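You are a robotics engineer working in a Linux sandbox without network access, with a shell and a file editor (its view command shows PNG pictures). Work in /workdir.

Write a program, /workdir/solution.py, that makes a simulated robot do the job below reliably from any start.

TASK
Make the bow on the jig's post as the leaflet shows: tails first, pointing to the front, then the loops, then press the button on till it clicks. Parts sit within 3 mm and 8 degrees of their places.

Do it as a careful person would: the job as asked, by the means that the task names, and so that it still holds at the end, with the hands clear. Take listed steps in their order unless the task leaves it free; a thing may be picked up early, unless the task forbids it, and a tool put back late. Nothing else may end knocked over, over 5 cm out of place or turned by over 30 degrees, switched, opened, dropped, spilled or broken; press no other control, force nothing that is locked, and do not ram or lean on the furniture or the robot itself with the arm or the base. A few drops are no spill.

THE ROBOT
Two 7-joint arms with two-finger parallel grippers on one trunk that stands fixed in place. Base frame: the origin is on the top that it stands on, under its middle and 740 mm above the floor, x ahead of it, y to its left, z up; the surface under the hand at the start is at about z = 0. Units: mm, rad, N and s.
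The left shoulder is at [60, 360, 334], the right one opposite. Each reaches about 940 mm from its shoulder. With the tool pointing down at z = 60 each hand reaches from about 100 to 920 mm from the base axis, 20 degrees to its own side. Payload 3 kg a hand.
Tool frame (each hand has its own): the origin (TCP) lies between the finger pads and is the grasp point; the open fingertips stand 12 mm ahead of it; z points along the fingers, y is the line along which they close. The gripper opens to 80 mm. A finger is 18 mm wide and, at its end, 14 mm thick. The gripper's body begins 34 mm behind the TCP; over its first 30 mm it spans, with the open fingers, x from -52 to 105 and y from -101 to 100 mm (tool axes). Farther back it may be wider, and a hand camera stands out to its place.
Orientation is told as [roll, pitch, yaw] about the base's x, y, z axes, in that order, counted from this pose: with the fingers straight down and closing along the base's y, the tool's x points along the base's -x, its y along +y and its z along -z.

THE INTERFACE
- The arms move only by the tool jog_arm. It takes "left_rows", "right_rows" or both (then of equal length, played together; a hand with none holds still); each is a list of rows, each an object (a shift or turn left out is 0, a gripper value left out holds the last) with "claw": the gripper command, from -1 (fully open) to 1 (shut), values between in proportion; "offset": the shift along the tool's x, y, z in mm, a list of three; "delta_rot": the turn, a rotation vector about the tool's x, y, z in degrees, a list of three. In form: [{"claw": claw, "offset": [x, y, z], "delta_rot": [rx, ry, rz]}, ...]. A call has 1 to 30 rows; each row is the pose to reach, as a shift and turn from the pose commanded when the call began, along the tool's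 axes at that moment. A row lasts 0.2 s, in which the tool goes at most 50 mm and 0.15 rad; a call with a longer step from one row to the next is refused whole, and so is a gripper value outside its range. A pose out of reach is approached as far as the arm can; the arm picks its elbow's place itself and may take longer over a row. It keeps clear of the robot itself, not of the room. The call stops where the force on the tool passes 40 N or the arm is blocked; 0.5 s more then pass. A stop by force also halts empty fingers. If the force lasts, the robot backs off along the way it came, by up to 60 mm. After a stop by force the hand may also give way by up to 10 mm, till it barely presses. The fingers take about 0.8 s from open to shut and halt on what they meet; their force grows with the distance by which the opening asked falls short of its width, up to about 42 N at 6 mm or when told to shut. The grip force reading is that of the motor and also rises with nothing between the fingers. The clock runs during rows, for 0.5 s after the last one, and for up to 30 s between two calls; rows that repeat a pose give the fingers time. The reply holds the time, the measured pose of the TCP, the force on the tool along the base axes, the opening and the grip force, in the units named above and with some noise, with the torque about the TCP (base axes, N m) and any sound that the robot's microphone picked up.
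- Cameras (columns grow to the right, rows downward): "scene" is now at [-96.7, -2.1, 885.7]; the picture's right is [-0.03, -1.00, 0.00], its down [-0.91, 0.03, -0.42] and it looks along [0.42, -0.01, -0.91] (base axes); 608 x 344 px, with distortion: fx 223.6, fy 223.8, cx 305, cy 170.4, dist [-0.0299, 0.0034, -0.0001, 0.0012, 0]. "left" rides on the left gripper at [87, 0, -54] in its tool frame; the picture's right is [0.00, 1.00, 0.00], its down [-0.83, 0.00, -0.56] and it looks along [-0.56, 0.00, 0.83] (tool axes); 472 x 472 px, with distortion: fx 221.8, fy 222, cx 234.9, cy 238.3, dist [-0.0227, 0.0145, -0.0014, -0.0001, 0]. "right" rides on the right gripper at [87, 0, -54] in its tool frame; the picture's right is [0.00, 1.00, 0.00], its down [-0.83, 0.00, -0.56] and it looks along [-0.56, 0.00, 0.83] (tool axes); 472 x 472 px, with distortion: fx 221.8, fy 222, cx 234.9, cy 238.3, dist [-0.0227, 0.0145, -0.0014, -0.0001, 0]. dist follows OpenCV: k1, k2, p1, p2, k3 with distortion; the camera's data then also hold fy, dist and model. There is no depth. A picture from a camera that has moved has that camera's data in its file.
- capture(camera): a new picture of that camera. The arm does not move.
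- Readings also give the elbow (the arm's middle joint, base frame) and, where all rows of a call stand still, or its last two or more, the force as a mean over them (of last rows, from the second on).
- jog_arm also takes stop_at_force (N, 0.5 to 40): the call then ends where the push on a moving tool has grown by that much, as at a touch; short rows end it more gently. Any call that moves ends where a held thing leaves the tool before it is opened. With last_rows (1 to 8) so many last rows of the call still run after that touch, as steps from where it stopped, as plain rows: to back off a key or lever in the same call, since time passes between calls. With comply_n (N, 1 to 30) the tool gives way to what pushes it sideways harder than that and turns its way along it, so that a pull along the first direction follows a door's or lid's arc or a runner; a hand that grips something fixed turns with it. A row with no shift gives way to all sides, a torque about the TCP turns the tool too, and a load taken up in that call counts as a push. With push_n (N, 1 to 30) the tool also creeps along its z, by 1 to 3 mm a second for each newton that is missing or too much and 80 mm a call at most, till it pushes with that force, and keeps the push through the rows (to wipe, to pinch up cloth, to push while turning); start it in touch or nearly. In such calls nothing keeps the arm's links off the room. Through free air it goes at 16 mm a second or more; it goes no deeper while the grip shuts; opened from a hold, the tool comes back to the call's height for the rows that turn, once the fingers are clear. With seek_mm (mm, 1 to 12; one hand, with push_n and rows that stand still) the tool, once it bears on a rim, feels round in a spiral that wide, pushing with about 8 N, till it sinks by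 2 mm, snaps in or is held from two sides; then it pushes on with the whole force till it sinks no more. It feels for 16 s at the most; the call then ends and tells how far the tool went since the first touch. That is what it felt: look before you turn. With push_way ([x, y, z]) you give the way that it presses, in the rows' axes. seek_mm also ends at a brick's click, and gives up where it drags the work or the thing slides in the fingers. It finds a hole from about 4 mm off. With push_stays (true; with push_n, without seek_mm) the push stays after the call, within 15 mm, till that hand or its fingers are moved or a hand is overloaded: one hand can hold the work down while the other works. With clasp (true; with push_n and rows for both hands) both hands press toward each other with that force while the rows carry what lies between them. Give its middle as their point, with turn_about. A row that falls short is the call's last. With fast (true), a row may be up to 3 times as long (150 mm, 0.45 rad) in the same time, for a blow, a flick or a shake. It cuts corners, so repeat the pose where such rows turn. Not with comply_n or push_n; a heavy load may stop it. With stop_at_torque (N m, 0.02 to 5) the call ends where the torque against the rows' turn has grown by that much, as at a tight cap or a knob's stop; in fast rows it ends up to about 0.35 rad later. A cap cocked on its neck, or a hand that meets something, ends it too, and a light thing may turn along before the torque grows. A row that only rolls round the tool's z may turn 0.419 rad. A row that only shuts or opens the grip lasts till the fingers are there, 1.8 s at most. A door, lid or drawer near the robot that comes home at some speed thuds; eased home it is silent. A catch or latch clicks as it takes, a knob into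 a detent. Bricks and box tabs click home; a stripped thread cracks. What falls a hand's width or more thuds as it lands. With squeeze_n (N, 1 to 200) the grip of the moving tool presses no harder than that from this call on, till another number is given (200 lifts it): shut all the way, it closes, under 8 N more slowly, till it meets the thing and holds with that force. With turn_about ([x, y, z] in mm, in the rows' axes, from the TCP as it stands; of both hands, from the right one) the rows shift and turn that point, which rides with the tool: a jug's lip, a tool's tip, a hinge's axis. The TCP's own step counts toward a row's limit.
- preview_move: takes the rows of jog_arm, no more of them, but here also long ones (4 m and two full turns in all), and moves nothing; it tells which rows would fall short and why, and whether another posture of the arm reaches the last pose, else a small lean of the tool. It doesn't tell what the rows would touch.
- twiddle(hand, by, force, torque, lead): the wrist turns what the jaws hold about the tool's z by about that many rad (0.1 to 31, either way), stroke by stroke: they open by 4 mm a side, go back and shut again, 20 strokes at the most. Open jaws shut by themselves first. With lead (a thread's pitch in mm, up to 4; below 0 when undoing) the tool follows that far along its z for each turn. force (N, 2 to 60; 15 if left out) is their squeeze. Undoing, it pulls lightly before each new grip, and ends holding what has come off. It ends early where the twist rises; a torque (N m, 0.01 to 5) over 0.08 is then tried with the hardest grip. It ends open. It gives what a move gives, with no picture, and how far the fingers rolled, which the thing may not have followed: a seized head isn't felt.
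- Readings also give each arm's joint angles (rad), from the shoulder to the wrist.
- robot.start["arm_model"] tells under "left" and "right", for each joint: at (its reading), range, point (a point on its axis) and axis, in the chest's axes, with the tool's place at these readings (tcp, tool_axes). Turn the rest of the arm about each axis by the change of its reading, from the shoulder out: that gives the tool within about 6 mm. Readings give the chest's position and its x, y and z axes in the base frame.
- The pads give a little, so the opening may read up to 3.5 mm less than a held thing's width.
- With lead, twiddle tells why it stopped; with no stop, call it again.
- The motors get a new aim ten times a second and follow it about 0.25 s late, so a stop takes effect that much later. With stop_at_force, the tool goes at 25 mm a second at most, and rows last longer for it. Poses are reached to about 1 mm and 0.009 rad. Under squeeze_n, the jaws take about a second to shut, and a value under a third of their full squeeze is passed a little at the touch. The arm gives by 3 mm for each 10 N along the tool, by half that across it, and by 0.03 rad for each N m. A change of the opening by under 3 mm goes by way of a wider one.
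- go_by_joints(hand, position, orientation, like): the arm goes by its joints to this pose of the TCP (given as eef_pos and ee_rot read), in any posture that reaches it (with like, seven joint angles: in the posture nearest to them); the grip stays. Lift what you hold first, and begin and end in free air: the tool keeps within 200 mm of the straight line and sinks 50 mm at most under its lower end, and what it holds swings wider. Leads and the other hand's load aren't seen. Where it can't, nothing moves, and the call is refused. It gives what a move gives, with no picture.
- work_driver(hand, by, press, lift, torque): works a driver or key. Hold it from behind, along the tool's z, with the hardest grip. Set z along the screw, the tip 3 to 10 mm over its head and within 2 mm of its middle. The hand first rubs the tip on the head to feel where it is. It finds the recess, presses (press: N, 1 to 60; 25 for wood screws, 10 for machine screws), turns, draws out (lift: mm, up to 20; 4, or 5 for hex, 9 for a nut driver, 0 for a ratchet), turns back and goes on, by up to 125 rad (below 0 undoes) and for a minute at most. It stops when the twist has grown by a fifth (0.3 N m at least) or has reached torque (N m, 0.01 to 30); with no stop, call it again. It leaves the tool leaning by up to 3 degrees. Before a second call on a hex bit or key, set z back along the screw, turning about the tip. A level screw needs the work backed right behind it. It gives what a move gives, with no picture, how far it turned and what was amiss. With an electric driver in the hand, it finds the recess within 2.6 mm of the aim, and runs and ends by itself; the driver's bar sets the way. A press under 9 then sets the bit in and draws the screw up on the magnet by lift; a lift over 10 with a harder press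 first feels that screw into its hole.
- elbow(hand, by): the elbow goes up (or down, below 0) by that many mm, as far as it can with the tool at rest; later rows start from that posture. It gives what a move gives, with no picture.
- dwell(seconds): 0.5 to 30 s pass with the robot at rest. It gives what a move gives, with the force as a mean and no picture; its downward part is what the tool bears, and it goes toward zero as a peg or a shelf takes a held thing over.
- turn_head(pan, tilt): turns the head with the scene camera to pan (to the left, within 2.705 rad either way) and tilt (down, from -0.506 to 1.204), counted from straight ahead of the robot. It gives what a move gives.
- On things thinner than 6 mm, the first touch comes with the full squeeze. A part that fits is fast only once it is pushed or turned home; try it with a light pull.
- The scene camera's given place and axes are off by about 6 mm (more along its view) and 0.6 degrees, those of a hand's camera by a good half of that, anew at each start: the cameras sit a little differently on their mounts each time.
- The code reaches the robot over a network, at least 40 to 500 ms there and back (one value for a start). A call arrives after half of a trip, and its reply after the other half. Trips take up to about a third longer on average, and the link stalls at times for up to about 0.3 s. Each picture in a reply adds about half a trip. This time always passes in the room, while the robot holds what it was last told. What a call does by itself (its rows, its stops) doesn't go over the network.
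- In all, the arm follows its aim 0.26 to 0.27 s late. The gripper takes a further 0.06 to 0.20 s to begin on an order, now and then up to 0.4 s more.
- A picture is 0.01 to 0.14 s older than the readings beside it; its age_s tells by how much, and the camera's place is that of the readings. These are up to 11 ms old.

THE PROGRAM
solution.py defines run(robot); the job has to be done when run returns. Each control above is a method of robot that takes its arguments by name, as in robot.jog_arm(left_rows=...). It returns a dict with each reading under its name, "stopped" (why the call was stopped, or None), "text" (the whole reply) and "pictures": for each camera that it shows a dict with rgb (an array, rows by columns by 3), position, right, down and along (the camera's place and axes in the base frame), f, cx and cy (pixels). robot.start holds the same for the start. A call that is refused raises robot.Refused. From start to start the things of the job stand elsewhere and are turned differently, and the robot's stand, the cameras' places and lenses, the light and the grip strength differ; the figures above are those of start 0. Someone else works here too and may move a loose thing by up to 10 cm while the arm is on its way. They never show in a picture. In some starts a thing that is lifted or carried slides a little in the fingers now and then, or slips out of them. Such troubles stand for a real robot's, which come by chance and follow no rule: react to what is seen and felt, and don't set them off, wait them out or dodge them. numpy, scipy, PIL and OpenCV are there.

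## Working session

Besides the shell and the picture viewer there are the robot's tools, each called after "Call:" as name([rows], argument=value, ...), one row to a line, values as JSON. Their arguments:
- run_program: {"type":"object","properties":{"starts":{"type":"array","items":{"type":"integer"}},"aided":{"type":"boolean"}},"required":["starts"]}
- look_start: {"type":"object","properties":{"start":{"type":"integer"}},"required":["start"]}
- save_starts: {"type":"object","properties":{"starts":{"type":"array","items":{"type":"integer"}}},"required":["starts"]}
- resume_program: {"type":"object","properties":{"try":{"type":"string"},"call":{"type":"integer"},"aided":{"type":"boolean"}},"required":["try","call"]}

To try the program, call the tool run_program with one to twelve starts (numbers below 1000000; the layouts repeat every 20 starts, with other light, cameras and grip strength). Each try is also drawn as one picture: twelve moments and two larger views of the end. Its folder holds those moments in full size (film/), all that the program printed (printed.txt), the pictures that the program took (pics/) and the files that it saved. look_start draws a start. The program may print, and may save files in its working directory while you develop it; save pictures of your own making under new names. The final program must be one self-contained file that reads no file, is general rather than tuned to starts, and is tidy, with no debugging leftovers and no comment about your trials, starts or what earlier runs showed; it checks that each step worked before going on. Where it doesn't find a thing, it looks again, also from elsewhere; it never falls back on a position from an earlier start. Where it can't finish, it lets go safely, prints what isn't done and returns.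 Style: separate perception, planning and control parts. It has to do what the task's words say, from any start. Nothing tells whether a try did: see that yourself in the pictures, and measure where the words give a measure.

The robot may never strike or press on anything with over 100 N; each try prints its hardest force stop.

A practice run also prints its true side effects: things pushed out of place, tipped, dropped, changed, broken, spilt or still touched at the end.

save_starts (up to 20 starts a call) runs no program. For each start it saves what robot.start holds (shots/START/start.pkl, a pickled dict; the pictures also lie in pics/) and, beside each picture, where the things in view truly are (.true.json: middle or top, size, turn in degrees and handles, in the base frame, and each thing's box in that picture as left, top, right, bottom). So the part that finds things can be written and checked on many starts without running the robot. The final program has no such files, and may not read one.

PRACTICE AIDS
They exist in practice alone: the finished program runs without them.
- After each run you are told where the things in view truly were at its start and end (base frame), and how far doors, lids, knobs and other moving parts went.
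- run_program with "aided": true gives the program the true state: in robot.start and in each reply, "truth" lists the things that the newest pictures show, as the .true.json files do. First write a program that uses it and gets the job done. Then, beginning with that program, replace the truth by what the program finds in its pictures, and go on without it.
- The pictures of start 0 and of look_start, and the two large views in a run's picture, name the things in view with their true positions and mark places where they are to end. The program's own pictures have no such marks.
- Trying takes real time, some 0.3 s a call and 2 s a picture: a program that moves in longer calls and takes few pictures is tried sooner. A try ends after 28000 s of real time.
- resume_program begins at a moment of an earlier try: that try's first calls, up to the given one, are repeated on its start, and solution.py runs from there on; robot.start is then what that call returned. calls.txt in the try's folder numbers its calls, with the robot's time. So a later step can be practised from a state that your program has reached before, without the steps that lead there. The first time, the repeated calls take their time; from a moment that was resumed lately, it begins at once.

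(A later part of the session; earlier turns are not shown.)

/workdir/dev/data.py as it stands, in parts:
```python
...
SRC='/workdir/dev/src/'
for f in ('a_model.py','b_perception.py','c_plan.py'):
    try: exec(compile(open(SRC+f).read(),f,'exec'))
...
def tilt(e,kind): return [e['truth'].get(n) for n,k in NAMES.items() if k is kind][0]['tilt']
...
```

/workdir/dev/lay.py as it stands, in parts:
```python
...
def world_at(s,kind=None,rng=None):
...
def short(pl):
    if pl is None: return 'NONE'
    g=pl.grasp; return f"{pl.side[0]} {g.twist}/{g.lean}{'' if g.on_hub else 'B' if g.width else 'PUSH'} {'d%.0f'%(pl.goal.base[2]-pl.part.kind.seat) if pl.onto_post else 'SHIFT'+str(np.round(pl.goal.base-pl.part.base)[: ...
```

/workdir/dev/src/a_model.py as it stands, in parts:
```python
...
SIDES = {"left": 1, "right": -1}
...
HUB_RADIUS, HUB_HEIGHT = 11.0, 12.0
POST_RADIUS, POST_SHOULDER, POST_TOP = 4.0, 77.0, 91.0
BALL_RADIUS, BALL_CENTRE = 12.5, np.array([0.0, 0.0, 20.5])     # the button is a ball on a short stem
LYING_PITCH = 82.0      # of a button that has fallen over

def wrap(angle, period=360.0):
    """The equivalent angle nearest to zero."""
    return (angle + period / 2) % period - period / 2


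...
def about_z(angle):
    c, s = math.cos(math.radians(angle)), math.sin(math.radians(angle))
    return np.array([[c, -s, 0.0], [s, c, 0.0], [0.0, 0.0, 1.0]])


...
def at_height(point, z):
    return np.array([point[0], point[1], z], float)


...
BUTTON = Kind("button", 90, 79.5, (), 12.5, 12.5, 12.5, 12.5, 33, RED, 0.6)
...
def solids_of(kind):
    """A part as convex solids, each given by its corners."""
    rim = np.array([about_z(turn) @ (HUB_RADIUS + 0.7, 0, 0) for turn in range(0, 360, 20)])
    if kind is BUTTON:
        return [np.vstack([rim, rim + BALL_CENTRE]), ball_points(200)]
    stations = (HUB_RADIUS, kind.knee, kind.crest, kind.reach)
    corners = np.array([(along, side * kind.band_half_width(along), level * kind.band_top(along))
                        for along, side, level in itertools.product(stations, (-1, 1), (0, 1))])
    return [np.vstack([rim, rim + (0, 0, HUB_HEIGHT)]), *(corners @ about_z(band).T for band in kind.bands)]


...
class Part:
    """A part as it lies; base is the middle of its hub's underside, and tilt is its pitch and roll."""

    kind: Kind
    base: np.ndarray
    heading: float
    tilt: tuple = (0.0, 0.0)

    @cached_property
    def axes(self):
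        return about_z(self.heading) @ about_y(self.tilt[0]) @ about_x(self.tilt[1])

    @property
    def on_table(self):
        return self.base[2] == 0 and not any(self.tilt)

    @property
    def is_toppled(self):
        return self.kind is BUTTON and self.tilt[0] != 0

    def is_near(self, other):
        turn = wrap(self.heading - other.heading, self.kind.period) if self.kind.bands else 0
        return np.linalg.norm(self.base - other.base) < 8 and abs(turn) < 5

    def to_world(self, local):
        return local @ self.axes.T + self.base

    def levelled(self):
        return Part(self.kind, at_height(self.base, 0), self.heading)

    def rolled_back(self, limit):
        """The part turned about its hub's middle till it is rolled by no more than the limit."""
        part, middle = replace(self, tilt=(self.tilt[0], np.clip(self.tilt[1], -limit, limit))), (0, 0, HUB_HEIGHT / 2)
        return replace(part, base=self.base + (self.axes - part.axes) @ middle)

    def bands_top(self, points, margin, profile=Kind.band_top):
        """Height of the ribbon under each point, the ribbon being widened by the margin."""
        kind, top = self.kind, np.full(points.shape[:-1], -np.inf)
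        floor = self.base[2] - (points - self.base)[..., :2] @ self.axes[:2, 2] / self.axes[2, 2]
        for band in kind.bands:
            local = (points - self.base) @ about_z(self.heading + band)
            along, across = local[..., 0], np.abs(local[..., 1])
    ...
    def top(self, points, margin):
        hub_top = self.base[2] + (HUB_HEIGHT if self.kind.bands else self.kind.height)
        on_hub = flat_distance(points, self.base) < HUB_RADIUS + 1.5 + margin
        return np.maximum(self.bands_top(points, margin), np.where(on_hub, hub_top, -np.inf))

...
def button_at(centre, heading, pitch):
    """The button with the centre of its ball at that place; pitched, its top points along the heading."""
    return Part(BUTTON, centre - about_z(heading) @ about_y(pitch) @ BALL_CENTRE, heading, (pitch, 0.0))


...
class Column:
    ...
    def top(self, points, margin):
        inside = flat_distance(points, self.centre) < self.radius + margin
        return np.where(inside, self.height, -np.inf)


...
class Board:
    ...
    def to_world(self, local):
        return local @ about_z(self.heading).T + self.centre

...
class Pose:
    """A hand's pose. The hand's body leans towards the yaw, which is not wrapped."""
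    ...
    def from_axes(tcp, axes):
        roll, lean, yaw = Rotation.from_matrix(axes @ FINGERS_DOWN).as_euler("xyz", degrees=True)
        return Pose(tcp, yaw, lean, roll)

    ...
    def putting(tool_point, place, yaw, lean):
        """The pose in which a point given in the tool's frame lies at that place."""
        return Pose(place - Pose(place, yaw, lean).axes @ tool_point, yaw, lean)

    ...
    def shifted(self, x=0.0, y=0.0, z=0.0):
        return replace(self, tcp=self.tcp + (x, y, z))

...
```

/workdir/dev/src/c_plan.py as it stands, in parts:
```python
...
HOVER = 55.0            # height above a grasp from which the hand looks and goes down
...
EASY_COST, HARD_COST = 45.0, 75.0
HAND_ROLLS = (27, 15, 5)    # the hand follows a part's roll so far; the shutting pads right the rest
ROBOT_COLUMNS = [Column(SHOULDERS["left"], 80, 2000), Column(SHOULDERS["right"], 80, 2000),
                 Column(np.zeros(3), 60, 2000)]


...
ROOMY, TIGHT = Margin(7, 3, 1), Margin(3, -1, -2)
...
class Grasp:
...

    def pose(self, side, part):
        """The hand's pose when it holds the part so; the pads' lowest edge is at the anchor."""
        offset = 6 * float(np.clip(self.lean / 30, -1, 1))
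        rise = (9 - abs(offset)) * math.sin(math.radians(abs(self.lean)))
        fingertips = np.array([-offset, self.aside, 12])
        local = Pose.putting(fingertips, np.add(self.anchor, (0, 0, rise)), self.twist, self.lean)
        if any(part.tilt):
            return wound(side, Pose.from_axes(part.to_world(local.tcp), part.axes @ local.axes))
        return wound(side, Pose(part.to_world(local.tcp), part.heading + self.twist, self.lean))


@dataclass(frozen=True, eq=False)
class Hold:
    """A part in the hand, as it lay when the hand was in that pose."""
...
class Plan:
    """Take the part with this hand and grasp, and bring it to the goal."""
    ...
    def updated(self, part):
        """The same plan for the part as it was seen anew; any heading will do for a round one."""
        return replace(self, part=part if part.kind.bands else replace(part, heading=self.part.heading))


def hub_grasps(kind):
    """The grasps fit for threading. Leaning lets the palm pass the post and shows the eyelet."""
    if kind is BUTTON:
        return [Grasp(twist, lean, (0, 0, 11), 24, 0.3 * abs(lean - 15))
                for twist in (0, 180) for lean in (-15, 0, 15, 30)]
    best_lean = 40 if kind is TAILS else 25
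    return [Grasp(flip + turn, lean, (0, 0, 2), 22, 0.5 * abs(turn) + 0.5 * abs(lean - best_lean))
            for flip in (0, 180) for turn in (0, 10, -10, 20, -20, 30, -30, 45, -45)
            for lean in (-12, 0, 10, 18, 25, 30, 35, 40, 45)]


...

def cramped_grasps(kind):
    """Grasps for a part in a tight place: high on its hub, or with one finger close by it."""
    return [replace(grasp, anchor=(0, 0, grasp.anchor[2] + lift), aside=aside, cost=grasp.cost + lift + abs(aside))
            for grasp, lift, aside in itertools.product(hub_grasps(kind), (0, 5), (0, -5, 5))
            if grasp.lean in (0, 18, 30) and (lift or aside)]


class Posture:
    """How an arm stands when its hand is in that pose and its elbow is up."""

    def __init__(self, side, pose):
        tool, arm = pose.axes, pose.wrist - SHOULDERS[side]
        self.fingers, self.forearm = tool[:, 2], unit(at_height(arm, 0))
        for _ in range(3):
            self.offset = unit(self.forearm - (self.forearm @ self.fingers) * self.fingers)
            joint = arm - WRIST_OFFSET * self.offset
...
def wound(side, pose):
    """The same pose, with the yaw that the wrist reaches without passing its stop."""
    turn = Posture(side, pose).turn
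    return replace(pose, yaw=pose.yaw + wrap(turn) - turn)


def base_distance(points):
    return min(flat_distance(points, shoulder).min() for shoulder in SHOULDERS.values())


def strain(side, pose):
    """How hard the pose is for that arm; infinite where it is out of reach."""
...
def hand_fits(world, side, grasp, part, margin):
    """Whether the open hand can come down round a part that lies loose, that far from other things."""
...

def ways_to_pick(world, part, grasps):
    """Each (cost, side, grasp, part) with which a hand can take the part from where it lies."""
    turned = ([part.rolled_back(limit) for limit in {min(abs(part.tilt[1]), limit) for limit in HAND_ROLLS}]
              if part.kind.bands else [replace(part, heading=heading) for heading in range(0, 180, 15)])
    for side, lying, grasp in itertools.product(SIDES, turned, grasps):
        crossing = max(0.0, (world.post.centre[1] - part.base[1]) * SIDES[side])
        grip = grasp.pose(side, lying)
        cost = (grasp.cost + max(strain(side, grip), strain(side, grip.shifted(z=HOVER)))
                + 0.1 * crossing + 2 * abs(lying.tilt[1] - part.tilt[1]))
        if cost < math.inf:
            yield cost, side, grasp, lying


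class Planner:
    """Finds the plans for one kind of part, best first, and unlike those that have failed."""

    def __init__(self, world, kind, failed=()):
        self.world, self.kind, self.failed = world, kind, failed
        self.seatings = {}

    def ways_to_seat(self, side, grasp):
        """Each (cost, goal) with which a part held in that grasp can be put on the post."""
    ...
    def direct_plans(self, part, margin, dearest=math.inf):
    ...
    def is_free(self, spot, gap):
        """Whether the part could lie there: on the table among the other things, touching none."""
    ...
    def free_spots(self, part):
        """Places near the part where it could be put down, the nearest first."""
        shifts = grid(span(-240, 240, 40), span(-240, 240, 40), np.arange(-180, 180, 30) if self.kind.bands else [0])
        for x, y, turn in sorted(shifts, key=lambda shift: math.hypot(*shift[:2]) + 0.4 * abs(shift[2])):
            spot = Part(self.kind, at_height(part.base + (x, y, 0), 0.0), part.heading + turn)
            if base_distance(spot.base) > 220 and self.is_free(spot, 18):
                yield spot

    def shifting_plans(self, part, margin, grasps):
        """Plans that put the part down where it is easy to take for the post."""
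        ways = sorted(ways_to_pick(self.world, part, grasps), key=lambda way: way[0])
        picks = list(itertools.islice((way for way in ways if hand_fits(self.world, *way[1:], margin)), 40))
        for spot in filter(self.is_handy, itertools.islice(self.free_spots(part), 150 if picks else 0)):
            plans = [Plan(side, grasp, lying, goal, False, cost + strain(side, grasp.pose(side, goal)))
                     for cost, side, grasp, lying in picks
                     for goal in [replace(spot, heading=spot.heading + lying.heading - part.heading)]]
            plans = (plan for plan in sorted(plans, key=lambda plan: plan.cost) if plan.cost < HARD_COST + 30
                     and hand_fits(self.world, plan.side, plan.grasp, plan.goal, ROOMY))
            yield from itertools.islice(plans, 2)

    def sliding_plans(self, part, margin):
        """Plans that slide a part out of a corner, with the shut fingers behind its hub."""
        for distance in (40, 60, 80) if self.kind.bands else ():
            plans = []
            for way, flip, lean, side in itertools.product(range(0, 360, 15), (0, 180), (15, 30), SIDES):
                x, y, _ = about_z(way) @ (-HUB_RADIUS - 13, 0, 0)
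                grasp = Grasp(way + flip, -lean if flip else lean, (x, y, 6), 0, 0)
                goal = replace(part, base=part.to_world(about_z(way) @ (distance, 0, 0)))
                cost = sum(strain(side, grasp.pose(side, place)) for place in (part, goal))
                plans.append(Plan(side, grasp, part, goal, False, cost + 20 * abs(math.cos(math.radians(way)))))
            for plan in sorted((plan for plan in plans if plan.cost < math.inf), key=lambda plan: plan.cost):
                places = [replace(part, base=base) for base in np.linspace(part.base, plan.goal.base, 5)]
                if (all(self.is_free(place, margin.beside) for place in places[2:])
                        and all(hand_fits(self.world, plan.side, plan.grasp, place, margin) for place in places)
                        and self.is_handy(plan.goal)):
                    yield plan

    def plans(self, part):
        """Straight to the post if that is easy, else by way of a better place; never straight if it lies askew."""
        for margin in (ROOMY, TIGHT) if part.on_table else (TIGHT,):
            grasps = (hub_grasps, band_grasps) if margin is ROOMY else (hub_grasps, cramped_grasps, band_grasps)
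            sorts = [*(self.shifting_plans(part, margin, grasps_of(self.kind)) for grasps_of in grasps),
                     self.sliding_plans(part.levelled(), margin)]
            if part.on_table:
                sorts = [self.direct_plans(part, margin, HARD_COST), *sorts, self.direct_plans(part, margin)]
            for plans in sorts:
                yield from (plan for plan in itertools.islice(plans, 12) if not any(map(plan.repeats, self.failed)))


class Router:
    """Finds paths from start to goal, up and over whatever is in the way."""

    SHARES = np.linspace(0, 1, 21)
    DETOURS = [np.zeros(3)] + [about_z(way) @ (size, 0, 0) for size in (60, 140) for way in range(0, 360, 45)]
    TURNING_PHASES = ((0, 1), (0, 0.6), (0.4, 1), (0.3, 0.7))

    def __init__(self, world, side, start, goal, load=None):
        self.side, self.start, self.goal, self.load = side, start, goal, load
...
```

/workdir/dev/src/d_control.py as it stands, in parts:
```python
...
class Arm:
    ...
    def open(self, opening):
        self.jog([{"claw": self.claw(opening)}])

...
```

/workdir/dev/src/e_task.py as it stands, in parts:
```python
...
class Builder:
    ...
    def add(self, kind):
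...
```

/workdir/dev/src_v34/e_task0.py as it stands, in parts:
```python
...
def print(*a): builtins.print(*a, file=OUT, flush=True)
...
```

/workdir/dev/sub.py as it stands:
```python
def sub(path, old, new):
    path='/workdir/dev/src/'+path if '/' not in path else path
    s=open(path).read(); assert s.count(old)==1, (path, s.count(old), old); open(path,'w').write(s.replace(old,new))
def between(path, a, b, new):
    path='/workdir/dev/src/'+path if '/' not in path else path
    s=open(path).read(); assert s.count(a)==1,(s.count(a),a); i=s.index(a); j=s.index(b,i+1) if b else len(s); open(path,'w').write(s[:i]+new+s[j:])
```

View /tmp/a.png

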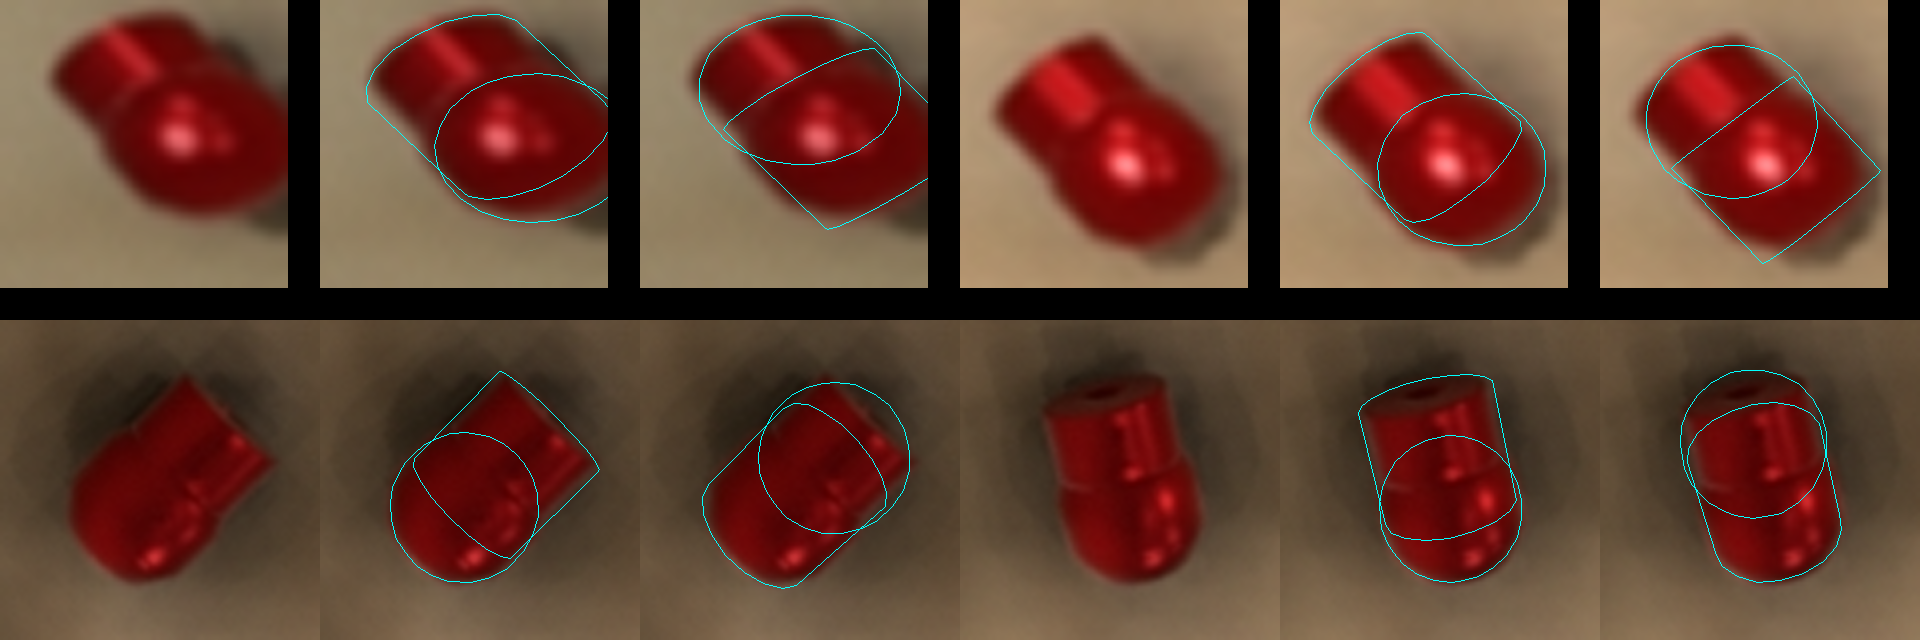

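```bash
cd /workdir; cat > /tmp/e1.py <<'EOF'
exec(open('/workdir/dev/sub.py').read())
sub('a_model.py','''BALL_RADIUS, BALL_CENTRE = 12.5, np.array([0.0, 0.0, 20.5])     # the button is a ball on a short stem
''','''STEM_RADIUS, BALL_RADIUS = 10.0, 12.5       # the button is a ball on a short stem
BALL_CENTRE = np.array([0.0, 0.0, 20.5])
''')
sub('a_model.py','''    rim = np.array([about_z(turn) @ (HUB_RADIUS + 0.7, 0, 0) for turn in range(0, 360, 20)])
    if kind is BUTTON:
''','''    radius = HUB_RADIUS + 0.7 if kind.bands else STEM_RADIUS
    rim = np.array([about_z(turn) @ (radius, 0, 0) for turn in range(0, 360, 20)])
    if kind is BUTTON:
''')
sub('a_model.py','''        return self.base[2] == 0 and not any(self.tilt)
''','''        return bool(self.base[2] == 0) and not any(self.tilt)
''')
sub('a_model.py','''        return self.kind is BUTTON and self.tilt[0] != 0
''','''        return self.kind is BUTTON and any(self.tilt)
''')
sub('a_model.py','''        turn = wrap(self.heading - other.heading, self.kind.period) if self.kind.bands else 0
''','''        turn = wrap(self.heading - other.heading, self.kind.period) if self.kind.bands or self.is_toppled else 0
''')
# ---- planning
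sub('c_plan.py','''    def pose(self, side, part):
        """The hand's pose when it holds the part so; the pads' lowest edge is at the anchor."""
        offset = 6 * float(np.clip(self.lean / 30, -1, 1))
        rise = (9 - abs(offset)) * math.sin(math.radians(abs(self.lean)))
        fingertips = np.array([-offset, self.aside, 12])
        local = Pose.putting(fingertips, np.add(self.anchor, (0, 0, rise)), self.twist, self.lean)
        if any(part.tilt):
            return wound(side, Pose.from_axes(part.to_world(local.tcp), part.axes @ local.axes))
        return wound(side, Pose(part.to_world(local.tcp), part.heading + self.twist, self.lean))

''','''    @cached_property
    def local(self):
        """The hand's pose in the part's frame; the pads' lowest edge is at the anchor."""
        offset = 6 * float(np.clip(self.lean / 30, -1, 1))
        rise = (9 - abs(offset)) * math.sin(math.radians(abs(self.lean)))
        fingertips = np.array([-offset, self.aside, 12])
        return Pose.putting(fingertips, np.add(self.anchor, (0, 0, rise)), self.twist, self.lean)

    def pose(self, side, part):
        """The hand's pose when it holds the part so."""
        tcp = part.to_world(self.local.tcp)
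        if any(part.tilt):
            return wound(side, Pose.from_axes(tcp, part.axes @ self.local.axes))
        return wound(side, Pose(tcp, part.heading + self.twist, self.lean))


class BallGrasp(Grasp):
    """A way to hold a fallen button by its ball, so that the hand can tip it upright."""

    on_hub = False

    @cached_property
    def local(self):
        return Pose.putting(np.array([0.0, 0.0, 4.5]), np.array(self.anchor), self.twist, self.lean)

''')
sub('c_plan.py','''        """The same plan for the part as it was seen anew; any heading will do for a round one."""
        return replace(self, part=part if part.kind.bands else replace(part, heading=self.part.heading))
''','''        """The same plan for the part as it was seen anew; any heading will do for a standing button."""
        if part.kind is BUTTON:
            heading = part.heading if self.part.is_toppled else self.part.heading
            part = button_at(part.to_world(BALL_CENTRE), heading, self.part.tilt[0])
        return replace(self, part=part)
''')
sub('c_plan.py','''def cramped_grasps(kind):''','''def ball_grasps(kind):
    return [BallGrasp(twist, lean, tuple(BALL_CENTRE), 2 * kind.half_width, 0.5 * max(0, abs(lean - 10) - 30))
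            for twist in (0, 180) for lean in range(-32, 53, 7)]


def cramped_grasps(kind):''')
between('c_plan.py','def ways_to_pick(world, part, grasps):','class Planner:','''def ways_to_regard(part):
    """Each (cost, part) that a hand may take the part for: it need not follow the whole of a tilt."""
    if part.kind.bands:
        roll = abs(part.tilt[1])
        return [(2 * (roll - limit), part.rolled_back(limit)) for limit in {min(roll, limit) for limit in HAND_ROLLS}]
    centre, pitch = part.to_world(BALL_CENTRE), part.tilt[0]
    ways = [(NO_RIGHTING_COST * part.is_toppled, button_at(centre, heading, 0.0)) for heading in range(0, 180, 15)]
    return ways + [(slack, button_at(centre, part.heading, pitch - slack)) for slack in BUTTON_SLACKS if slack < pitch]


def ways_to_pick(world, part, grasps):
    """Each (cost, side, grasp, part) with which a hand can take the part from where it lies."""
    for side, (cost, lying), grasp in itertools.product(SIDES, ways_to_regard(part), grasps):
        crossing = max(0.0, (world.post.centre[1] - part.base[1]) * SIDES[side])
        grip = grasp.pose(side, lying)
        cost += grasp.cost + max(strain(side, grip), strain(side, grip.shifted(z=HOVER))) + 0.1 * crossing
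        if cost < math.inf:
            yield cost, side, grasp, lying


''')
sub('c_plan.py','''HAND_ROLLS = (27, 15, 5)    # the hand follows a part's roll so far; the shutting pads right the rest
''','''HAND_ROLLS = (27, 15, 5)    # the hand follows a part's roll so far; the shutting pads right the rest
BUTTON_SLACKS = (0, 7, 14)  # a button that is let go with so much tilt rights itself
NO_RIGHTING_COST = 70.0     # of moving a fallen button to a better place, where it still lies
''')
sub('c_plan.py','''            plans = [Plan(side, grasp, lying, goal, False, cost + strain(side, grasp.pose(side, goal)))
                     for cost, side, grasp, lying in picks
                     for goal in [replace(spot, heading=spot.heading + lying.heading - part.heading)]]
''','''            plans = [Plan(side, grasp, lying, goal, False, cost + strain(side, grasp.pose(side, goal)) + abs(turn) / 15)
                     for (cost, side, grasp, lying), turn in itertools.product(picks, turns)
                     for goal in [replace(spot, heading=spot.heading + lying.heading - part.heading + turn)]]
''')
sub('c_plan.py','''        for spot in filter(self.is_handy, itertools.islice(self.free_spots(part), 150 if picks else 0)):
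''','''        turns = range(-180, 180, 45) if part.is_toppled else [0]
        for spot in filter(self.is_handy, itertools.islice(self.free_spots(part), 150 if picks else 0)):
''')
sub('c_plan.py','''            sorts = [*(self.shifting_plans(part, margin, grasps_of(self.kind)) for grasps_of in grasps),
''','''            grasps = (ball_grasps,) if part.is_toppled else grasps
            sorts = [*(self.shifting_plans(part, margin, grasps_of(self.kind)) for grasps_of in grasps),
''')
EOF
python3 /tmp/e1.py; cat > /tmp/mct.py <<'EOF'
exec(open('/workdir/dev/lay.py').read())
import collections
seed,N=int(sys.argv[1]),int(sys.argv[2]); C=collections.Counter(); worst=0
for s in range(seed%2,20,2):
    for n in range(N):
        rng=np.random.default_rng([seed//2,s,n]); w=world_at(s,BUTTON,rng); p0=w.loose[BUTTON]; P=Planner(w,BUTTON)
        for _ in range(50):
            c=p0.base+rng.uniform(0,1)*(w.post.centre-p0.base)+(*rng.normal(0,70,2),0)
            if (P.is_free(Part(BUTTON,c,0),16) or w.board.top(c,-15)>17 and max(p.top(c,18) for p in w.stacked.values())<0) and base_distance(c)>170: break
        p=w.loose[BUTTON]=button_at(at_height(c,12.5+max(0,w.board.top(c,0))),rng.uniform(0,360),82.)
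        t=time.time(); pl=next(Planner(w,BUTTON).plans(p),None); t=time.time()-t; worst=max(worst,t)
        key='none' if pl is None else 'slack%d'%(82-pl.part.tilt[0]); C[key]+=1
        if key in('none','slack82') or n==0: print(key,s,n,np.round(p.base),round(p.heading),short(pl),pl and (round(pl.grip.yaw),round(pl.grip.lean)),'t%.0f'%t,flush=True)
print(dict(C),'worst %.0f s'%worst)
EOF
(timeout 500 python3 /tmp/mct.py 0 5 > /tmp/m0.txt 2>&1 &  timeout 500 python3 /tmp/mct.py 1 5 > /tmp/m1.txt 2>&1; wait); cat /tmp/m0.txt /tmp/m1.txt
```

```text
slack0 0 0 [ 337. -153.   10.] 294 r 0/-32B SHIFT[-40.   0.]-180 c43 (-66, 50) t1
none 2 0 [342. 217.  28.] 26 NONE None t1
slack82 2 2 [468.  65.  10.] 314 r 0/38B SHIFT[-14.  15.]0 c70 (135, 38) t1
slack82 2 3 [519. -27.  10.] 75 r 180/24B SHIFT[ -5. -20.]0 c77 (-75, 24) t1
slack14 4 0 [ 380. -183.   10.] 207 l 0/-32B SHIFT[1. 1.]0 c53 (-153, 36) t1
slack82 4 2 [ 465. -185.   10.] 51 r 0/3B SHIFT[-13. -16.]0 c71 (60, 3) t1
slack82 6 0 [ 396. -172.   10.] 13 r 0/17B SHIFT[-20.  -4.]0 c71 (105, 17) t1
slack82 6 3 [435.  74.  10.] 326 r 0/17B SHIFT[-17.  11.]0 c75 (0, 17) t1
slack82 8 0 [ 377. -239.   10.] 70 r 0/24B SHIFT[ -7. -19.]0 c71 (90, 24) t1
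slack82 10 0 [410. -64.  10.] 173 r 0/17B SHIFT[20. -3.]0 c70 (120, 17) t1
slack0 12 0 [ 252. -248.   10.] 292 r 0/-32B SHIFT[0. 0.]-90 c32 (-68, 50) t0
slack82 12 2 [ 429. -171.   10.] 43 r 0/17B SHIFT[-15. -14.]0 c70 (105, 17) t1
slack82 12 3 [ 534. -258.   10.] 110 r 0/10B SHIFT[  7. -19.]0 c70 (75, 10) t1
slack7 14 0 [ 462. -338.   10.] 340 r 180/52B SHIFT[-0.  0.]135 c28 (160, -23) t0
slack82 14 2 [ 528. -174.   10.] 190 r 0/10B SHIFT[-20.   3.]0 c74 (0, 10) t1
slack82 14 4 [ 536. -373.   10.] 346 r 0/10B SHIFT[-20.   5.]0 c70 (60, 10) t0
slack82 16 0 [ 514. -643.   10.] 98 r 0/10B SHIFT[  3. -20.]0 c70 (30, 10) t0
slack82 16 3 [ 389. -504.   10.] 143 r 0/24B SHIFT[ 16. -12.]0 c71 (45, 24) t0
slack82 16 4 [ 507. -579.   10.] 328 r 180/38B SHIFT[-17.  11.]0 c74 (-75, 38) t0
slack0 18 0 [391. 148.  10.] 280 l 0/-32B SHIFT[  0. -40.]-90 c34 (-80, 50) t1
slack82 18 2 [505. 291.  10.] 282 l 0/3B SHIFT[ -4. -60.]0 c76 (0, 3) t1
{'slack0': 17, 'slack7': 6, 'none': 1, 'slack14': 11, 'slack82': 15} worst 1 s
slack0 1 0 [325.  93.  10.] 1 r 0/-32B SHIFT[0. 0.]135 c20 (1, 50) t1
none 1 4 [342. 236.  28.] 318 NONE None t1
slack0 3 0 [ 353. -310.   10.] 108 r 0/-32B SHIFT[0. 0.]0 c11 (108, 50) t0
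slack82 3 4 [ 476. -180.   10.] 329 r 0/3B SHIFT[-17.  11.]0 c70 (75, 3) t1
slack82 5 0 [325. -77.  10.] 151 r 0/17B SHIFT[ 18. -10.]-0 c71 (120, 17) t1
slack82 5 1 [ 553. -238.   10.] 119 r 0/10B SHIFT[ 10. -18.]0 c70 (75, 10) t1
slack82 5 3 [496. -37.  10.] 156 r 0/24B SHIFT[19. -8.]0 c71 (135, 24) t1
slack7 7 0 [ 483. -201.   10.] 39 r 180/52B SHIFT[-0. -0.]90 c37 (219, -23) t1
slack82 9 0 [397. -93.  28.] 355 r 0/10B SHIFT[-20. -78.]-45 c74 (105, 10) t1
slack82 9 2 [ 570. -271.   10.] 66 r 180/38B SHIFT[ -8. -18.]0 c75 (-75, 38) t1
slack82 9 4 [ 445. -250.   10.] 36 r 0/17B SHIFT[-16. -12.]0 c71 (90, 17) t1
slack0 11 0 [426.  22.  10.] 355 r 180/52B SHIFT[0. 0.]-45 c13 (175, -30) t1
slack82 11 1 [484.  33.  10.] 218 r 0/38B SHIFT[16. 13.]-0 c70 (150, 38) t1
slack82 11 3 [507.  41.  10.] 130 r 0/-11B SHIFT[ 13. -15.]0 c74 (75, -11) t1
slack82 11 4 [493.  34.  10.] 99 r 0/38B SHIFT[  3. -20.]0 c70 (150, 38) t1
slack0 13 0 [247.  34.  10.] 73 r 0/-32B SHIFT[0. 0.]90 c16 (73, 50) t0
slack82 13 1 [498.  93.  10.] 43 r 0/-11B SHIFT[-15. -14.]0 c70 (75, -11) t1
slack0 15 0 [ 528. -401.   10.] 293 r 180/52B SHIFT[0. 0.]-180 c23 (113, -30) t0
slack82 15 1 [ 454. -355.   10.] 140 r 0/17B SHIFT[ 16. -13.]0 c71 (60, 17) t0
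slack82 15 3 [ 513. -378.   10.] 94 r 0/10B SHIFT[  1. -20.]-0 c70 (60, 10) t0
slack0 17 0 [ 445. -289.   10.] 260 r 180/52B SHIFT[0. 0.]0 c26 (80, -30) t0
slack82 17 2 [ 523. -296.   10.] 96 r 0/10B SHIFT[  2. -20.]0 c70 (75, 10) t0
slack7 19 0 [ 426. -216.   10.] 221 r 180/52B SHIFT[0. 0.]90 c67 (41, -23) t0
slack82 19 1 [496.  63.  10.] 226 r 180/10B SHIFT[14. 55.]0 c76 (-15, 10) t1
slack82 19 2 [ 201. -177.   10.] 255 r 0/38B SHIFT[ 5. 20.]0 c73 (90, 38) t0
slack82 19 4 [457. -82.  10.] 81 r 0/24B SHIFT[ -3. -20.]0 c70 (120, 24) t1
{'slack0': 23, 'slack14': 5, 'none': 1, 'slack82': 17, 'slack7': 4} worst 1 s
```

```bash
cd /workdir; cp dev/src_v34/c_plan.py /tmp/c34.py; diff /tmp/c34.py dev/src/c_plan.py | head -5; cat > /tmp/e2.py <<'EOF'
exec(open('/workdir/dev/sub.py').read())
between('c_plan.py','    @cached_property\n    def local(self):\n        """The hand','@dataclass(frozen=True, eq=False)\nclass Hold:','''    def pose(self, side, part):
        """The hand's pose when it holds the part so; the pads' lowest edge is at the anchor."""
        offset = 6 * float(np.clip(self.lean / 30, -1, 1))
        rise = (9 - abs(offset)) * math.sin(math.radians(abs(self.lean)))
        fingertips = np.array([-offset, self.aside, 12])
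        local = Pose.putting(fingertips, np.add(self.anchor, (0, 0, rise)), self.twist, self.lean)
        if any(part.tilt):
            return wound(side, Pose.from_axes(part.to_world(local.tcp), part.axes @ local.axes))
        return wound(side, Pose(part.to_world(local.tcp), part.heading + self.twist, self.lean))


class FallenGrasp(Grasp):
    """A way to hold a fallen button, with the anchor between the pads; held across, it pitches with the hand."""

    on_hub = False

    def pose(self, side, part):
        lean = self.lean + part.tilt[0] * math.cos(math.radians(self.twist))
        place = part.to_world(np.array(self.anchor))
        return wound(side, Pose.putting(np.array([0.0, 0.0, 4.5]), place, part.heading + self.twist, lean))


''')
between('c_plan.py','        """The same plan for the part as it was seen anew','def hub_grasps','''        """The same plan for the part as it was seen anew; any heading will do for a standing button."""
        standing = part.kind is BUTTON and not part.is_toppled
        return replace(self, part=replace(part, heading=self.part.heading) if standing else part)


''')
between('c_plan.py','def ball_grasps(kind):','def cramped_grasps(kind):','')
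sub('c_plan.py','''class Posture:''','''def righting_grasps():
    """Grasps across a fallen button's ball, from which the hand can tip it upright."""
    return [FallenGrasp(twist, lean, tuple(BALL_CENTRE), 2 * BALL_RADIUS, max(0, abs(lean - 10) - 40))
            for twist, leans in ((0, (-32, -39, -46)), (180, (52, 59, 66))) for lean in leans]


def laying_grasps(button):
    """Grasps from above on a fallen button, across it or end to end."""
    ways = [(twist, BALL_CENTRE[2], 2 * BALL_RADIUS, 0) for twist in (0, 180)]
    ways += [(twist, BUTTON.height / 2, BUTTON.height, 15) for twist in (90, -90)]
    return [FallenGrasp(twist, lean - button.tilt[0] * math.cos(math.radians(twist)), (0, 0, along), width, cost)
            for twist, along, width, cost in ways for lean in (-15, 0, 20, 35)]


class Posture:''')
between('c_plan.py','def ways_to_regard(part):','class Planner:','''def ways_to_pick(world, part, grasps):
    """Each (cost, side, grasp, part) with which a hand can take the part from where it lies."""
    if part.kind.bands:
        turned = [part.rolled_back(limit) for limit in {min(abs(part.tilt[1]), limit) for limit in HAND_ROLLS}]
    else:
        turned = [part] if part.is_toppled else [replace(part, heading=heading) for heading in range(0, 180, 15)]
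    for side, lying, grasp in itertools.product(SIDES, turned, grasps):
        crossing = max(0.0, (world.post.centre[1] - part.base[1]) * SIDES[side])
        grip = grasp.pose(side, lying)
        cost = (grasp.cost + max(strain(side, grip), strain(side, grip.shifted(z=HOVER)))
                + 0.1 * crossing + 2 * abs(lying.tilt[1] - part.tilt[1]))
        if cost < math.inf:
            yield cost, side, grasp, lying


''')
between('c_plan.py','BUTTON_SLACKS =','ROBOT_COLUMNS =','''BUTTON_TILTS = (0, 7, 14)   # a button that is let go with so much tilt rights itself
''')
between('c_plan.py','    def shifting_plans(self, part, margin, grasps):','    def sliding_plans','''    def picks(self, part, margin, grasps):
        """The best of the ways to pick the part for which there is room."""
        ways = sorted(ways_to_pick(self.world, part, grasps), key=lambda way: way[0])
        return list(itertools.islice((way for way in ways if hand_fits(self.world, *way[1:], margin)), 40))

    def best_shifts(self, choices):
        """The two best plans among these choices, each a pick and a goal on the table."""
        plans = [Plan(side, grasp, lying, goal, False, cost + strain(side, grasp.pose(side, goal)) + goal.tilt[0] % 82)
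                 for (cost, side, grasp, lying), goal in choices]
        plans = (plan for plan in sorted(plans, key=lambda plan: plan.cost) if plan.cost < HARD_COST + 30
                 and hand_fits(self.world, plan.side, plan.grasp, plan.goal, ROOMY))
        return itertools.islice(plans, 2)

    def shifting_plans(self, part, margin, grasps):
        """Plans that put the part down where it is easy to take for the post."""
        picks = self.picks(part, margin, grasps)
        for spot in filter(self.is_handy, self.free_spots(part) if picks else ()):
            yield from self.best_shifts((pick, replace(spot, heading=spot.heading + pick[3].heading - part.heading))
                                        for pick in picks)

    def righting_plans(self, button):
        """Plans that stand a fallen button up where it is easy to take for the post."""
        picks = self.picks(button, TIGHT, righting_grasps())
        for spot in filter(self.is_handy, self.free_spots(button) if picks else ()):
            goals = [button_at(spot.to_world(BALL_CENTRE), button.heading + turn, tilt)
                     for turn in sorted(range(-180, 180, 45), key=abs) for tilt in BUTTON_TILTS]
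            yield from self.best_shifts(itertools.product(picks, goals))

    def laying_plans(self, button):
        """Plans that lay a fallen button down turned so that it can be stood up."""
        picks = self.picks(button, TIGHT, laying_grasps(button))
        for spot in self.free_spots(button) if picks else ():
            centre = at_height(spot.base, BALL_RADIUS)
            goals = [button_at(centre, heading, button.tilt[0]) for heading in range(0, 360, 45)
                     for ways in [self.picks(button_at(centre, heading, LYING_PITCH), ROOMY, righting_grasps())]
                     if ways and ways[0][0] < EASY_COST / 2]
            yield from self.best_shifts(itertools.product(picks, goals))

''')
sub('c_plan.py','''        for x, y, turn in sorted(shifts, key=lambda shift: math.hypot(*shift[:2]) + 0.4 * abs(shift[2])):
            spot = Part(self.kind, at_height(part.base + (x, y, 0), 0.0), part.heading + turn)
            if base_distance(spot.base) > 220 and self.is_free(spot, 18):
                yield spot
''','''        spots = (Part(self.kind, at_height(part.base + (x, y, 0), 0.0), part.heading + turn)
                 for x, y, turn in sorted(shifts, key=lambda shift: math.hypot(*shift[:2]) + 0.4 * abs(shift[2])))
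        return itertools.islice((spot for spot in spots if base_distance(spot.base) > 220 and self.is_free(spot, 18)), 150)
''')
between('c_plan.py','    def plans(self, part):','class Router:','''    def sorts_of_plans(self, part):
        """Straight to the post if that is easy, else by way of a better place; never straight if it lies askew."""
        if part.is_toppled:
            yield from (self.righting_plans(part), self.laying_plans(part))
            return
        for margin in (ROOMY, TIGHT) if part.on_table else (TIGHT,):
            if part.on_table:
                yield self.direct_plans(part, margin, HARD_COST)
            for grasps in (hub_grasps, band_grasps) if margin is ROOMY else (hub_grasps, cramped_grasps, band_grasps):
                yield self.shifting_plans(part, margin, grasps(self.kind))
            yield self.sliding_plans(part.levelled(), margin)
            if part.on_table:
                yield self.direct_plans(part, margin)

    def plans(self, part):
        for plans in self.sorts_of_plans(part):
            yield from (plan for plan in itertools.islice(plans, 12) if not any(map(plan.repeats, self.failed)))


''')
EOF
python3 /tmp/e2.py; sed -i "s/key='none' if pl is None else 'slack%d'%(82-pl.part.tilt\[0\])/key='none' if pl is None else 'slack%d'%(pl.goal.tilt[0])/" /tmp/mct.py
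(timeout 500 python3 /tmp/mct.py 0 5 > /tmp/m0.txt 2>&1 &  timeout 500 python3 /tmp/mct.py 1 5 > /tmp/m1.txt 2>&1; wait); cat /tmp/m0.txt /tmp/m1.txt
```

```text
13a14,15
> BUTTON_SLACKS = (0, 7, 14)  # a button that is let go with so much tilt rights itself
> NO_RIGHTING_COST = 70.0     # of moving a fallen button to a better place, where it still lies
56,57c58,60
<     def pose(self, side, part):
slack0 0 0 [ 337. -153.   10.] 294 r 0/-32B SHIFT[-40.   0.]-180 c27 (-66, 50) t0
none 2 0 [342. 217.  28.] 26 NONE None t0
slack82 2 2 [468.  65.  10.] 314 r 180/117.0B SHIFT[-54.  14.]1 c0 (134, 35) t0
slack82 2 3 [519. -27.  10.] 75 r 0/-97.0B SHIFT[-26. -54.]60 c11 (75, -15) t1
slack0 4 0 [ 380. -183.   10.] 207 r 180/52B SHIFT[0. 0.]90 c56 (387, -30) t0
slack82 4 2 [ 465. -185.   10.] 51 r 0/-82.0B SHIFT[-20.   0.]-51 c12 (51, 0) t0
slack82 6 0 [ 396. -172.   10.] 13 r 0/-62.0B SHIFT[  0. -20.]77 c2 (13, 20) t0
none 6 3 [435.  74.  10.] 326 NONE None t0
slack82 8 0 [ 377. -239.   10.] 70 r 0/-62.0B SHIFT[-14.  14.]245 c3 (70, 20) t0
slack82 10 0 [410. -64.  10.] 173 r -90/-15.000000000000005B SHIFT[-14.  14.]142 c51 (83, -15) t0
slack0 12 0 [ 252. -248.   10.] 292 r 0/-32B SHIFT[0. 0.]-135 c20 (-68, 50) t0
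slack82 12 2 [ 429. -171.   10.] 43 r 90/19.999999999999996B SHIFT[-20.   0.]-43 c26 (133, 20) t0
slack82 12 3 [ 534. -258.   10.] 110 r -90/-5.021051876504148e-15B SHIFT[ 0. 20.]160 c21 (20, 0) t0
slack7 14 0 [ 462. -338.   10.] 340 r 180/59B SHIFT[ 1. -2.]135 c22 (160, -23) t0
slack82 14 2 [ 528. -174.   10.] 190 r 180/82.0B SHIFT[-80. -60.]80 c14 (10, 0) t1
slack82 14 4 [ 536. -373.   10.] 346 r 90/-5.021051876504148e-15B SHIFT[-14.  14.]-31 c18 (76, 0) t0
slack82 16 0 [ 514. -643.   10.] 98 r 180/102.0B SHIFT[14. 14.]127 c2 (-82, 20) t0
slack82 16 3 [ 389. -504.   10.] 143 r -90/19.999999999999996B SHIFT[-14. -14.]-98 c20 (53, 20) t0
slack82 16 4 [ 507. -579.   10.] 328 r 90/-15.000000000000005B SHIFT[-40.  20.]-58 c46 (58, -15) t0
slack0 18 0 [391. 148.  10.] 280 l 0/-32B SHIFT[  0. -40.]-90 c24 (-80, 50) t0
slack82 18 2 [505. 291.  10.] 282 l 90/-5.021051876504148e-15B SHIFT[ -26. -174.]-147 c29 (12, 0) t1
{'slack0': 22, 'none': 2, 'slack82': 14, 'slack14': 6, 'slack7': 6} worst 1 s
slack0 1 0 [325.  93.  10.] 1 r 0/-32B SHIFT[0. 0.]135 c7 (1, 50) t0
none 1 4 [342. 236.  28.] 318 NONE None t0
slack0 3 0 [ 353. -310.   10.] 108 r 0/-32B SHIFT[0. 0.]0 c7 (108, 50) t0
slack82 3 4 [ 476. -180.   10.] 329 r 90/-5.021051876504148e-15B SHIFT[ 0. 20.]-59 c25 (59, 0) t0
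slack82 5 0 [325. -77.  10.] 151 r 180/102.0B SHIFT[-14.  14.]164 c8 (-29, 20) t0
slack82 5 1 [ 553. -238.   10.] 119 r 180/102.0B SHIFT[ 0. 20.]151 c3 (-61, 20) t0
slack82 5 3 [496. -37.  10.] 156 r 0/-62.0B SHIFT[ 14. -14.]-21 c8 (156, 20) t0
slack7 7 0 [ 483. -201.   10.] 39 r 180/59B SHIFT[ 2. -0.]135 c34 (219, -23) t0
none 9 0 [397. -93.  28.] 355 NONE None t0
none 9 2 [ 570. -271.   10.] 66 NONE None t0
slack82 9 4 [ 445. -250.   10.] 36 r 0/-62.0B SHIFT[  0. -20.]54 c2 (36, 20) t0
slack0 11 0 [426.  22.  10.] 355 r 180/52B SHIFT[0. 0.]-45 c6 (175, -30) t0
slack82 11 3 [507.  41.  10.] 130 r -90/-15.000000000000005B SHIFT[-60. -40.]-130 c64 (40, -15) t1
slack82 11 4 [493.  34.  10.] 99 r -90/-5.021051876504148e-15B SHIFT[ 0. 20.]171 c20 (9, 0) t0
slack0 13 0 [247.  34.  10.] 73 r 0/-32B SHIFT[0. 0.]90 c6 (73, 50) t0
slack82 13 1 [498.  93.  10.] 43 r 0/-82.0B SHIFT[20.  0.]137 c4 (43, 0) t0
slack0 15 0 [ 528. -401.   10.] 293 r 180/52B SHIFT[0. 0.]-180 c7 (113, -30) t0
slack82 15 1 [ 454. -355.   10.] 140 r 180/102.0B SHIFT[-40.  20.]130 c11 (-40, 20) t0
slack82 15 3 [ 513. -378.   10.] 94 r 0/-82.0B SHIFT[-14.  14.]221 c13 (94, 0) t0
slack0 17 0 [ 445. -289.   10.] 260 r 0/-32B SHIFT[0. 0.]-135 c19 (-100, 50) t0
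slack82 17 2 [ 523. -296.   10.] 96 r 180/102.0B SHIFT[ 0. 20.]174 c3 (-84, 20) t0
slack0 19 0 [ 426. -216.   10.] 221 r 180/52B SHIFT[0. 0.]90 c59 (41, -30) t0
none 19 1 [496.  63.  10.] 226 NONE None t0
slack82 19 2 [ 201. -177.   10.] 255 l 0/-82.0B SHIFT[-20.   0.]-255 c34 (-105, 0) t0
slack82 19 4 [457. -82.  10.] 81 r -90/19.999999999999996B SHIFT[-26. -14.]54 c18 (-9, 20) t0
{'slack0': 26, 'slack7': 4, 'none': 4, 'slack14': 3, 'slack82': 13} worst 1 s
```

```bash
cd /workdir; grep -h "STOP [0-9]" runs/*/trace.txt | sed 's/^ *STOP [0-9]* //' | sed 's/[0-9.]\+/N/g' | sort | uniq -c | sort -rn | head; grep -B3 -A12 "STOP [0-9]" runs/037_start148/trace.txt | cut -c1-220 | head -60; grep -h "   force" runs/03[67]*/trace.txt | cut -c1-110 | head -40
```

```text
      9 stopped in row N (left hand): the held thing left the tool; the commanded pose is now the measured one
      7 stopped in row N (right hand): the held thing left the tool; the commanded pose is now the measured one
      6 stopped in row N (right hand): it sank and bears again, or is held from two sides; the commanded pose is now the measured one
      3 stopped in row N (right hand): the force on the tool passed its limit at N N (the readings are from after the stop); the commanded pose is now the me
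      1 stopped in row N (right hand): the force on the tool passed its limit at N N (the readings are from after the stop); the commanded pose is now the m
      1 stopped in row N (right hand): the arm was blocked (arm near the robot's body); the commanded pose is now the measured one
      1 stopped in row N (left hand): the force on the tool passed its limit at N N (the readings are from after the stop); the commanded pose is now the me
      1 stopped in row N (left hand): it sank and bears again, or is held from two sides; the commanded pose is now the measured one
 > add(stri) call 78
   > approach(stri[ 219.7 -302.4    0. ] h110) call 78
     > hover(Plan(right 0/45 w50 SHIFT stri[ 179.7 -142.4    0. ] h110 c72)) call 78
       STOP 82 stopped in row 18 (right hand): the arm was blocked (arm near the robot's body); the commanded pose is now the measured one
       = go(right Pose[ 193. -229.   72.  110.   45.    0.]) -> False 
          at Pose[ 238. -250.   73.   97.   40.   -0.] [0.178, 0.003, 0.672, 2.958, -0.719, 0.833, -0.176]
     < hover -> False 
     > hover(Plan(left 225/30 w22 SHIFT stri[ 179.7 -142.4    0. ] h110 c89)) call 82
     < hover -> True 
     > recheck(left stri[ 219.7 -302.4    0. ] h110) call 86
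       pic 17 left call 87
       = find_parts([stri]) -> {stri[ 216.6 -300.4    0. ] h111 ERR[-0.4 -0.4  0.  -0.4] tilt0} 
     < recheck -> stri[ 216.6 -300.4    0. ] h111 ERR[-0.4 -0.4  0.  -0.4] tilt0 
   < approach -> Plan(left 225/30 w22 SHIFT stri[ 179.7 -142.4    0. ] h110 c89) cpu 7
   > lower_to(left Pose[ 217. -301.   22.  -24.   30.    0.]) call 88
     = feel_down(left Pose[ 217. -301.   22.  -24.   30.    0.] 4) -> 0.2 
          force [0.5, 0.6, 0.7] off [-1.3 -1.  38.9] [0.443, 0.26, 0.262, 2.405, -0.173, 1.012, -0.023] stoppe
          force [0.3, 0.3, 1.6] off [ 0.1  1.  31.9] [0.668, 0.908, 0.572, 1.578, -0.862, 0.576, -2.508] stopp
          force [-0.7, 0.2, -0.1] off [ 1.2  0.5 19.6] [0.094, 0.524, 0.7, 2.18, 0.035, 0.927, 0.764] stopped 
        force [0.1, -0.4, 0.1] off [-0.1 -0.7  7.3] [0.55, 0.49, -0.119, 2.353, -1.323, 0.658, -0.49] stopped 
          force [0.4, 0.2, 0.9] off [ 0.9  1.4 12. ] [0.709, 0.504, 0.358, 1.957, -0.37, 0.97, -0.288] stopped
          force [0.1, -0.2, -0.7] off [ 0.8  1.  11. ] [0.71, 0.506, 0.356, 1.96, -0.372, 0.967, -0.286] stopp
          force [-0.6, -0.1, 1.3] off [ 0.  -0.4  9.1] [0.447, 0.323, 0.487, 2.281, -0.412, 0.836, -0.314] sto
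          force [0.1, -0.4, 1.7] off [0.8 1.2 8.5] [0.449, 0.328, 0.485, 2.274, -0.414, 0.838, -0.312] stopped
          force [-0.7, -1.0, 3.6] off [0.2 0.4 7.8] [0.459, 0.33, 0.485, 2.278, -0.419, 0.829, -0.295] stopped
          force [0.4, -1.1, 3.2] off [0.1 0.9 7.4] [0.456, 0.319, 0.483, 2.293, -0.419, 0.817, -0.298] stopped
          force [-0.2, 0.3, 0.5] off [-1.   1.  10.6] [0.45, 0.321, 0.49, 2.278, -0.412, 0.843, -0.316] stoppe
          force [1.1, 0.7, 0.6] off [-0.2  1.5  9.9] [0.452, 0.326, 0.489, 2.272, -0.414, 0.843, -0.314] stopp
          force [-0.7, -0.4, 0.3] off [ 0.3  0.5 31.8] [0.668, 0.909, 0.572, 1.571, -0.834, 0.581, -2.548] sto
          force [0.4, 0.0, 1.5] off [ 0.5  1.  31.5] [0.67, 0.911, 0.572, 1.567, -0.834, 0.581, -2.548] stoppe
          force [-0.6, -0.8, 0.2] off [ 0.1 -0.5 29.9] [-0.124, 0.309, 0.944, 2.611, -0.634, 0.424, -0.932] st
          force [-0.7, 0.6, 0.6] off [ 1.3 -1.9 59.3] [0.293, 0.33, 0.234, 2.332, 0.291, 1.126, 0.325] stopped
          force [-0.1, 1.0, 1.9] off [ 1.3 -1.4 58.8] [0.293, 0.332, 0.232, 2.332, 0.291, 1.126, 0.325] stoppe
          force [0.3, -0.2, 1.8] off [2.  2.1 7.5] [0.768, 0.637, 0.339, 1.796, -0.424, 1.185, -0.229] stopped
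          force [0.8, 0.0, 0.3] off [ 0.5  2.5 11.7] [0.679, 0.515, 0.393, 1.951, -0.393, 0.981, -0.264] stopp
          force [0.2, 0.4, 2.3] off [ 0.8  2.6 11.6] [0.679, 0.517, 0.393, 1.95, -0.394, 0.983, -0.264] stoppe
```

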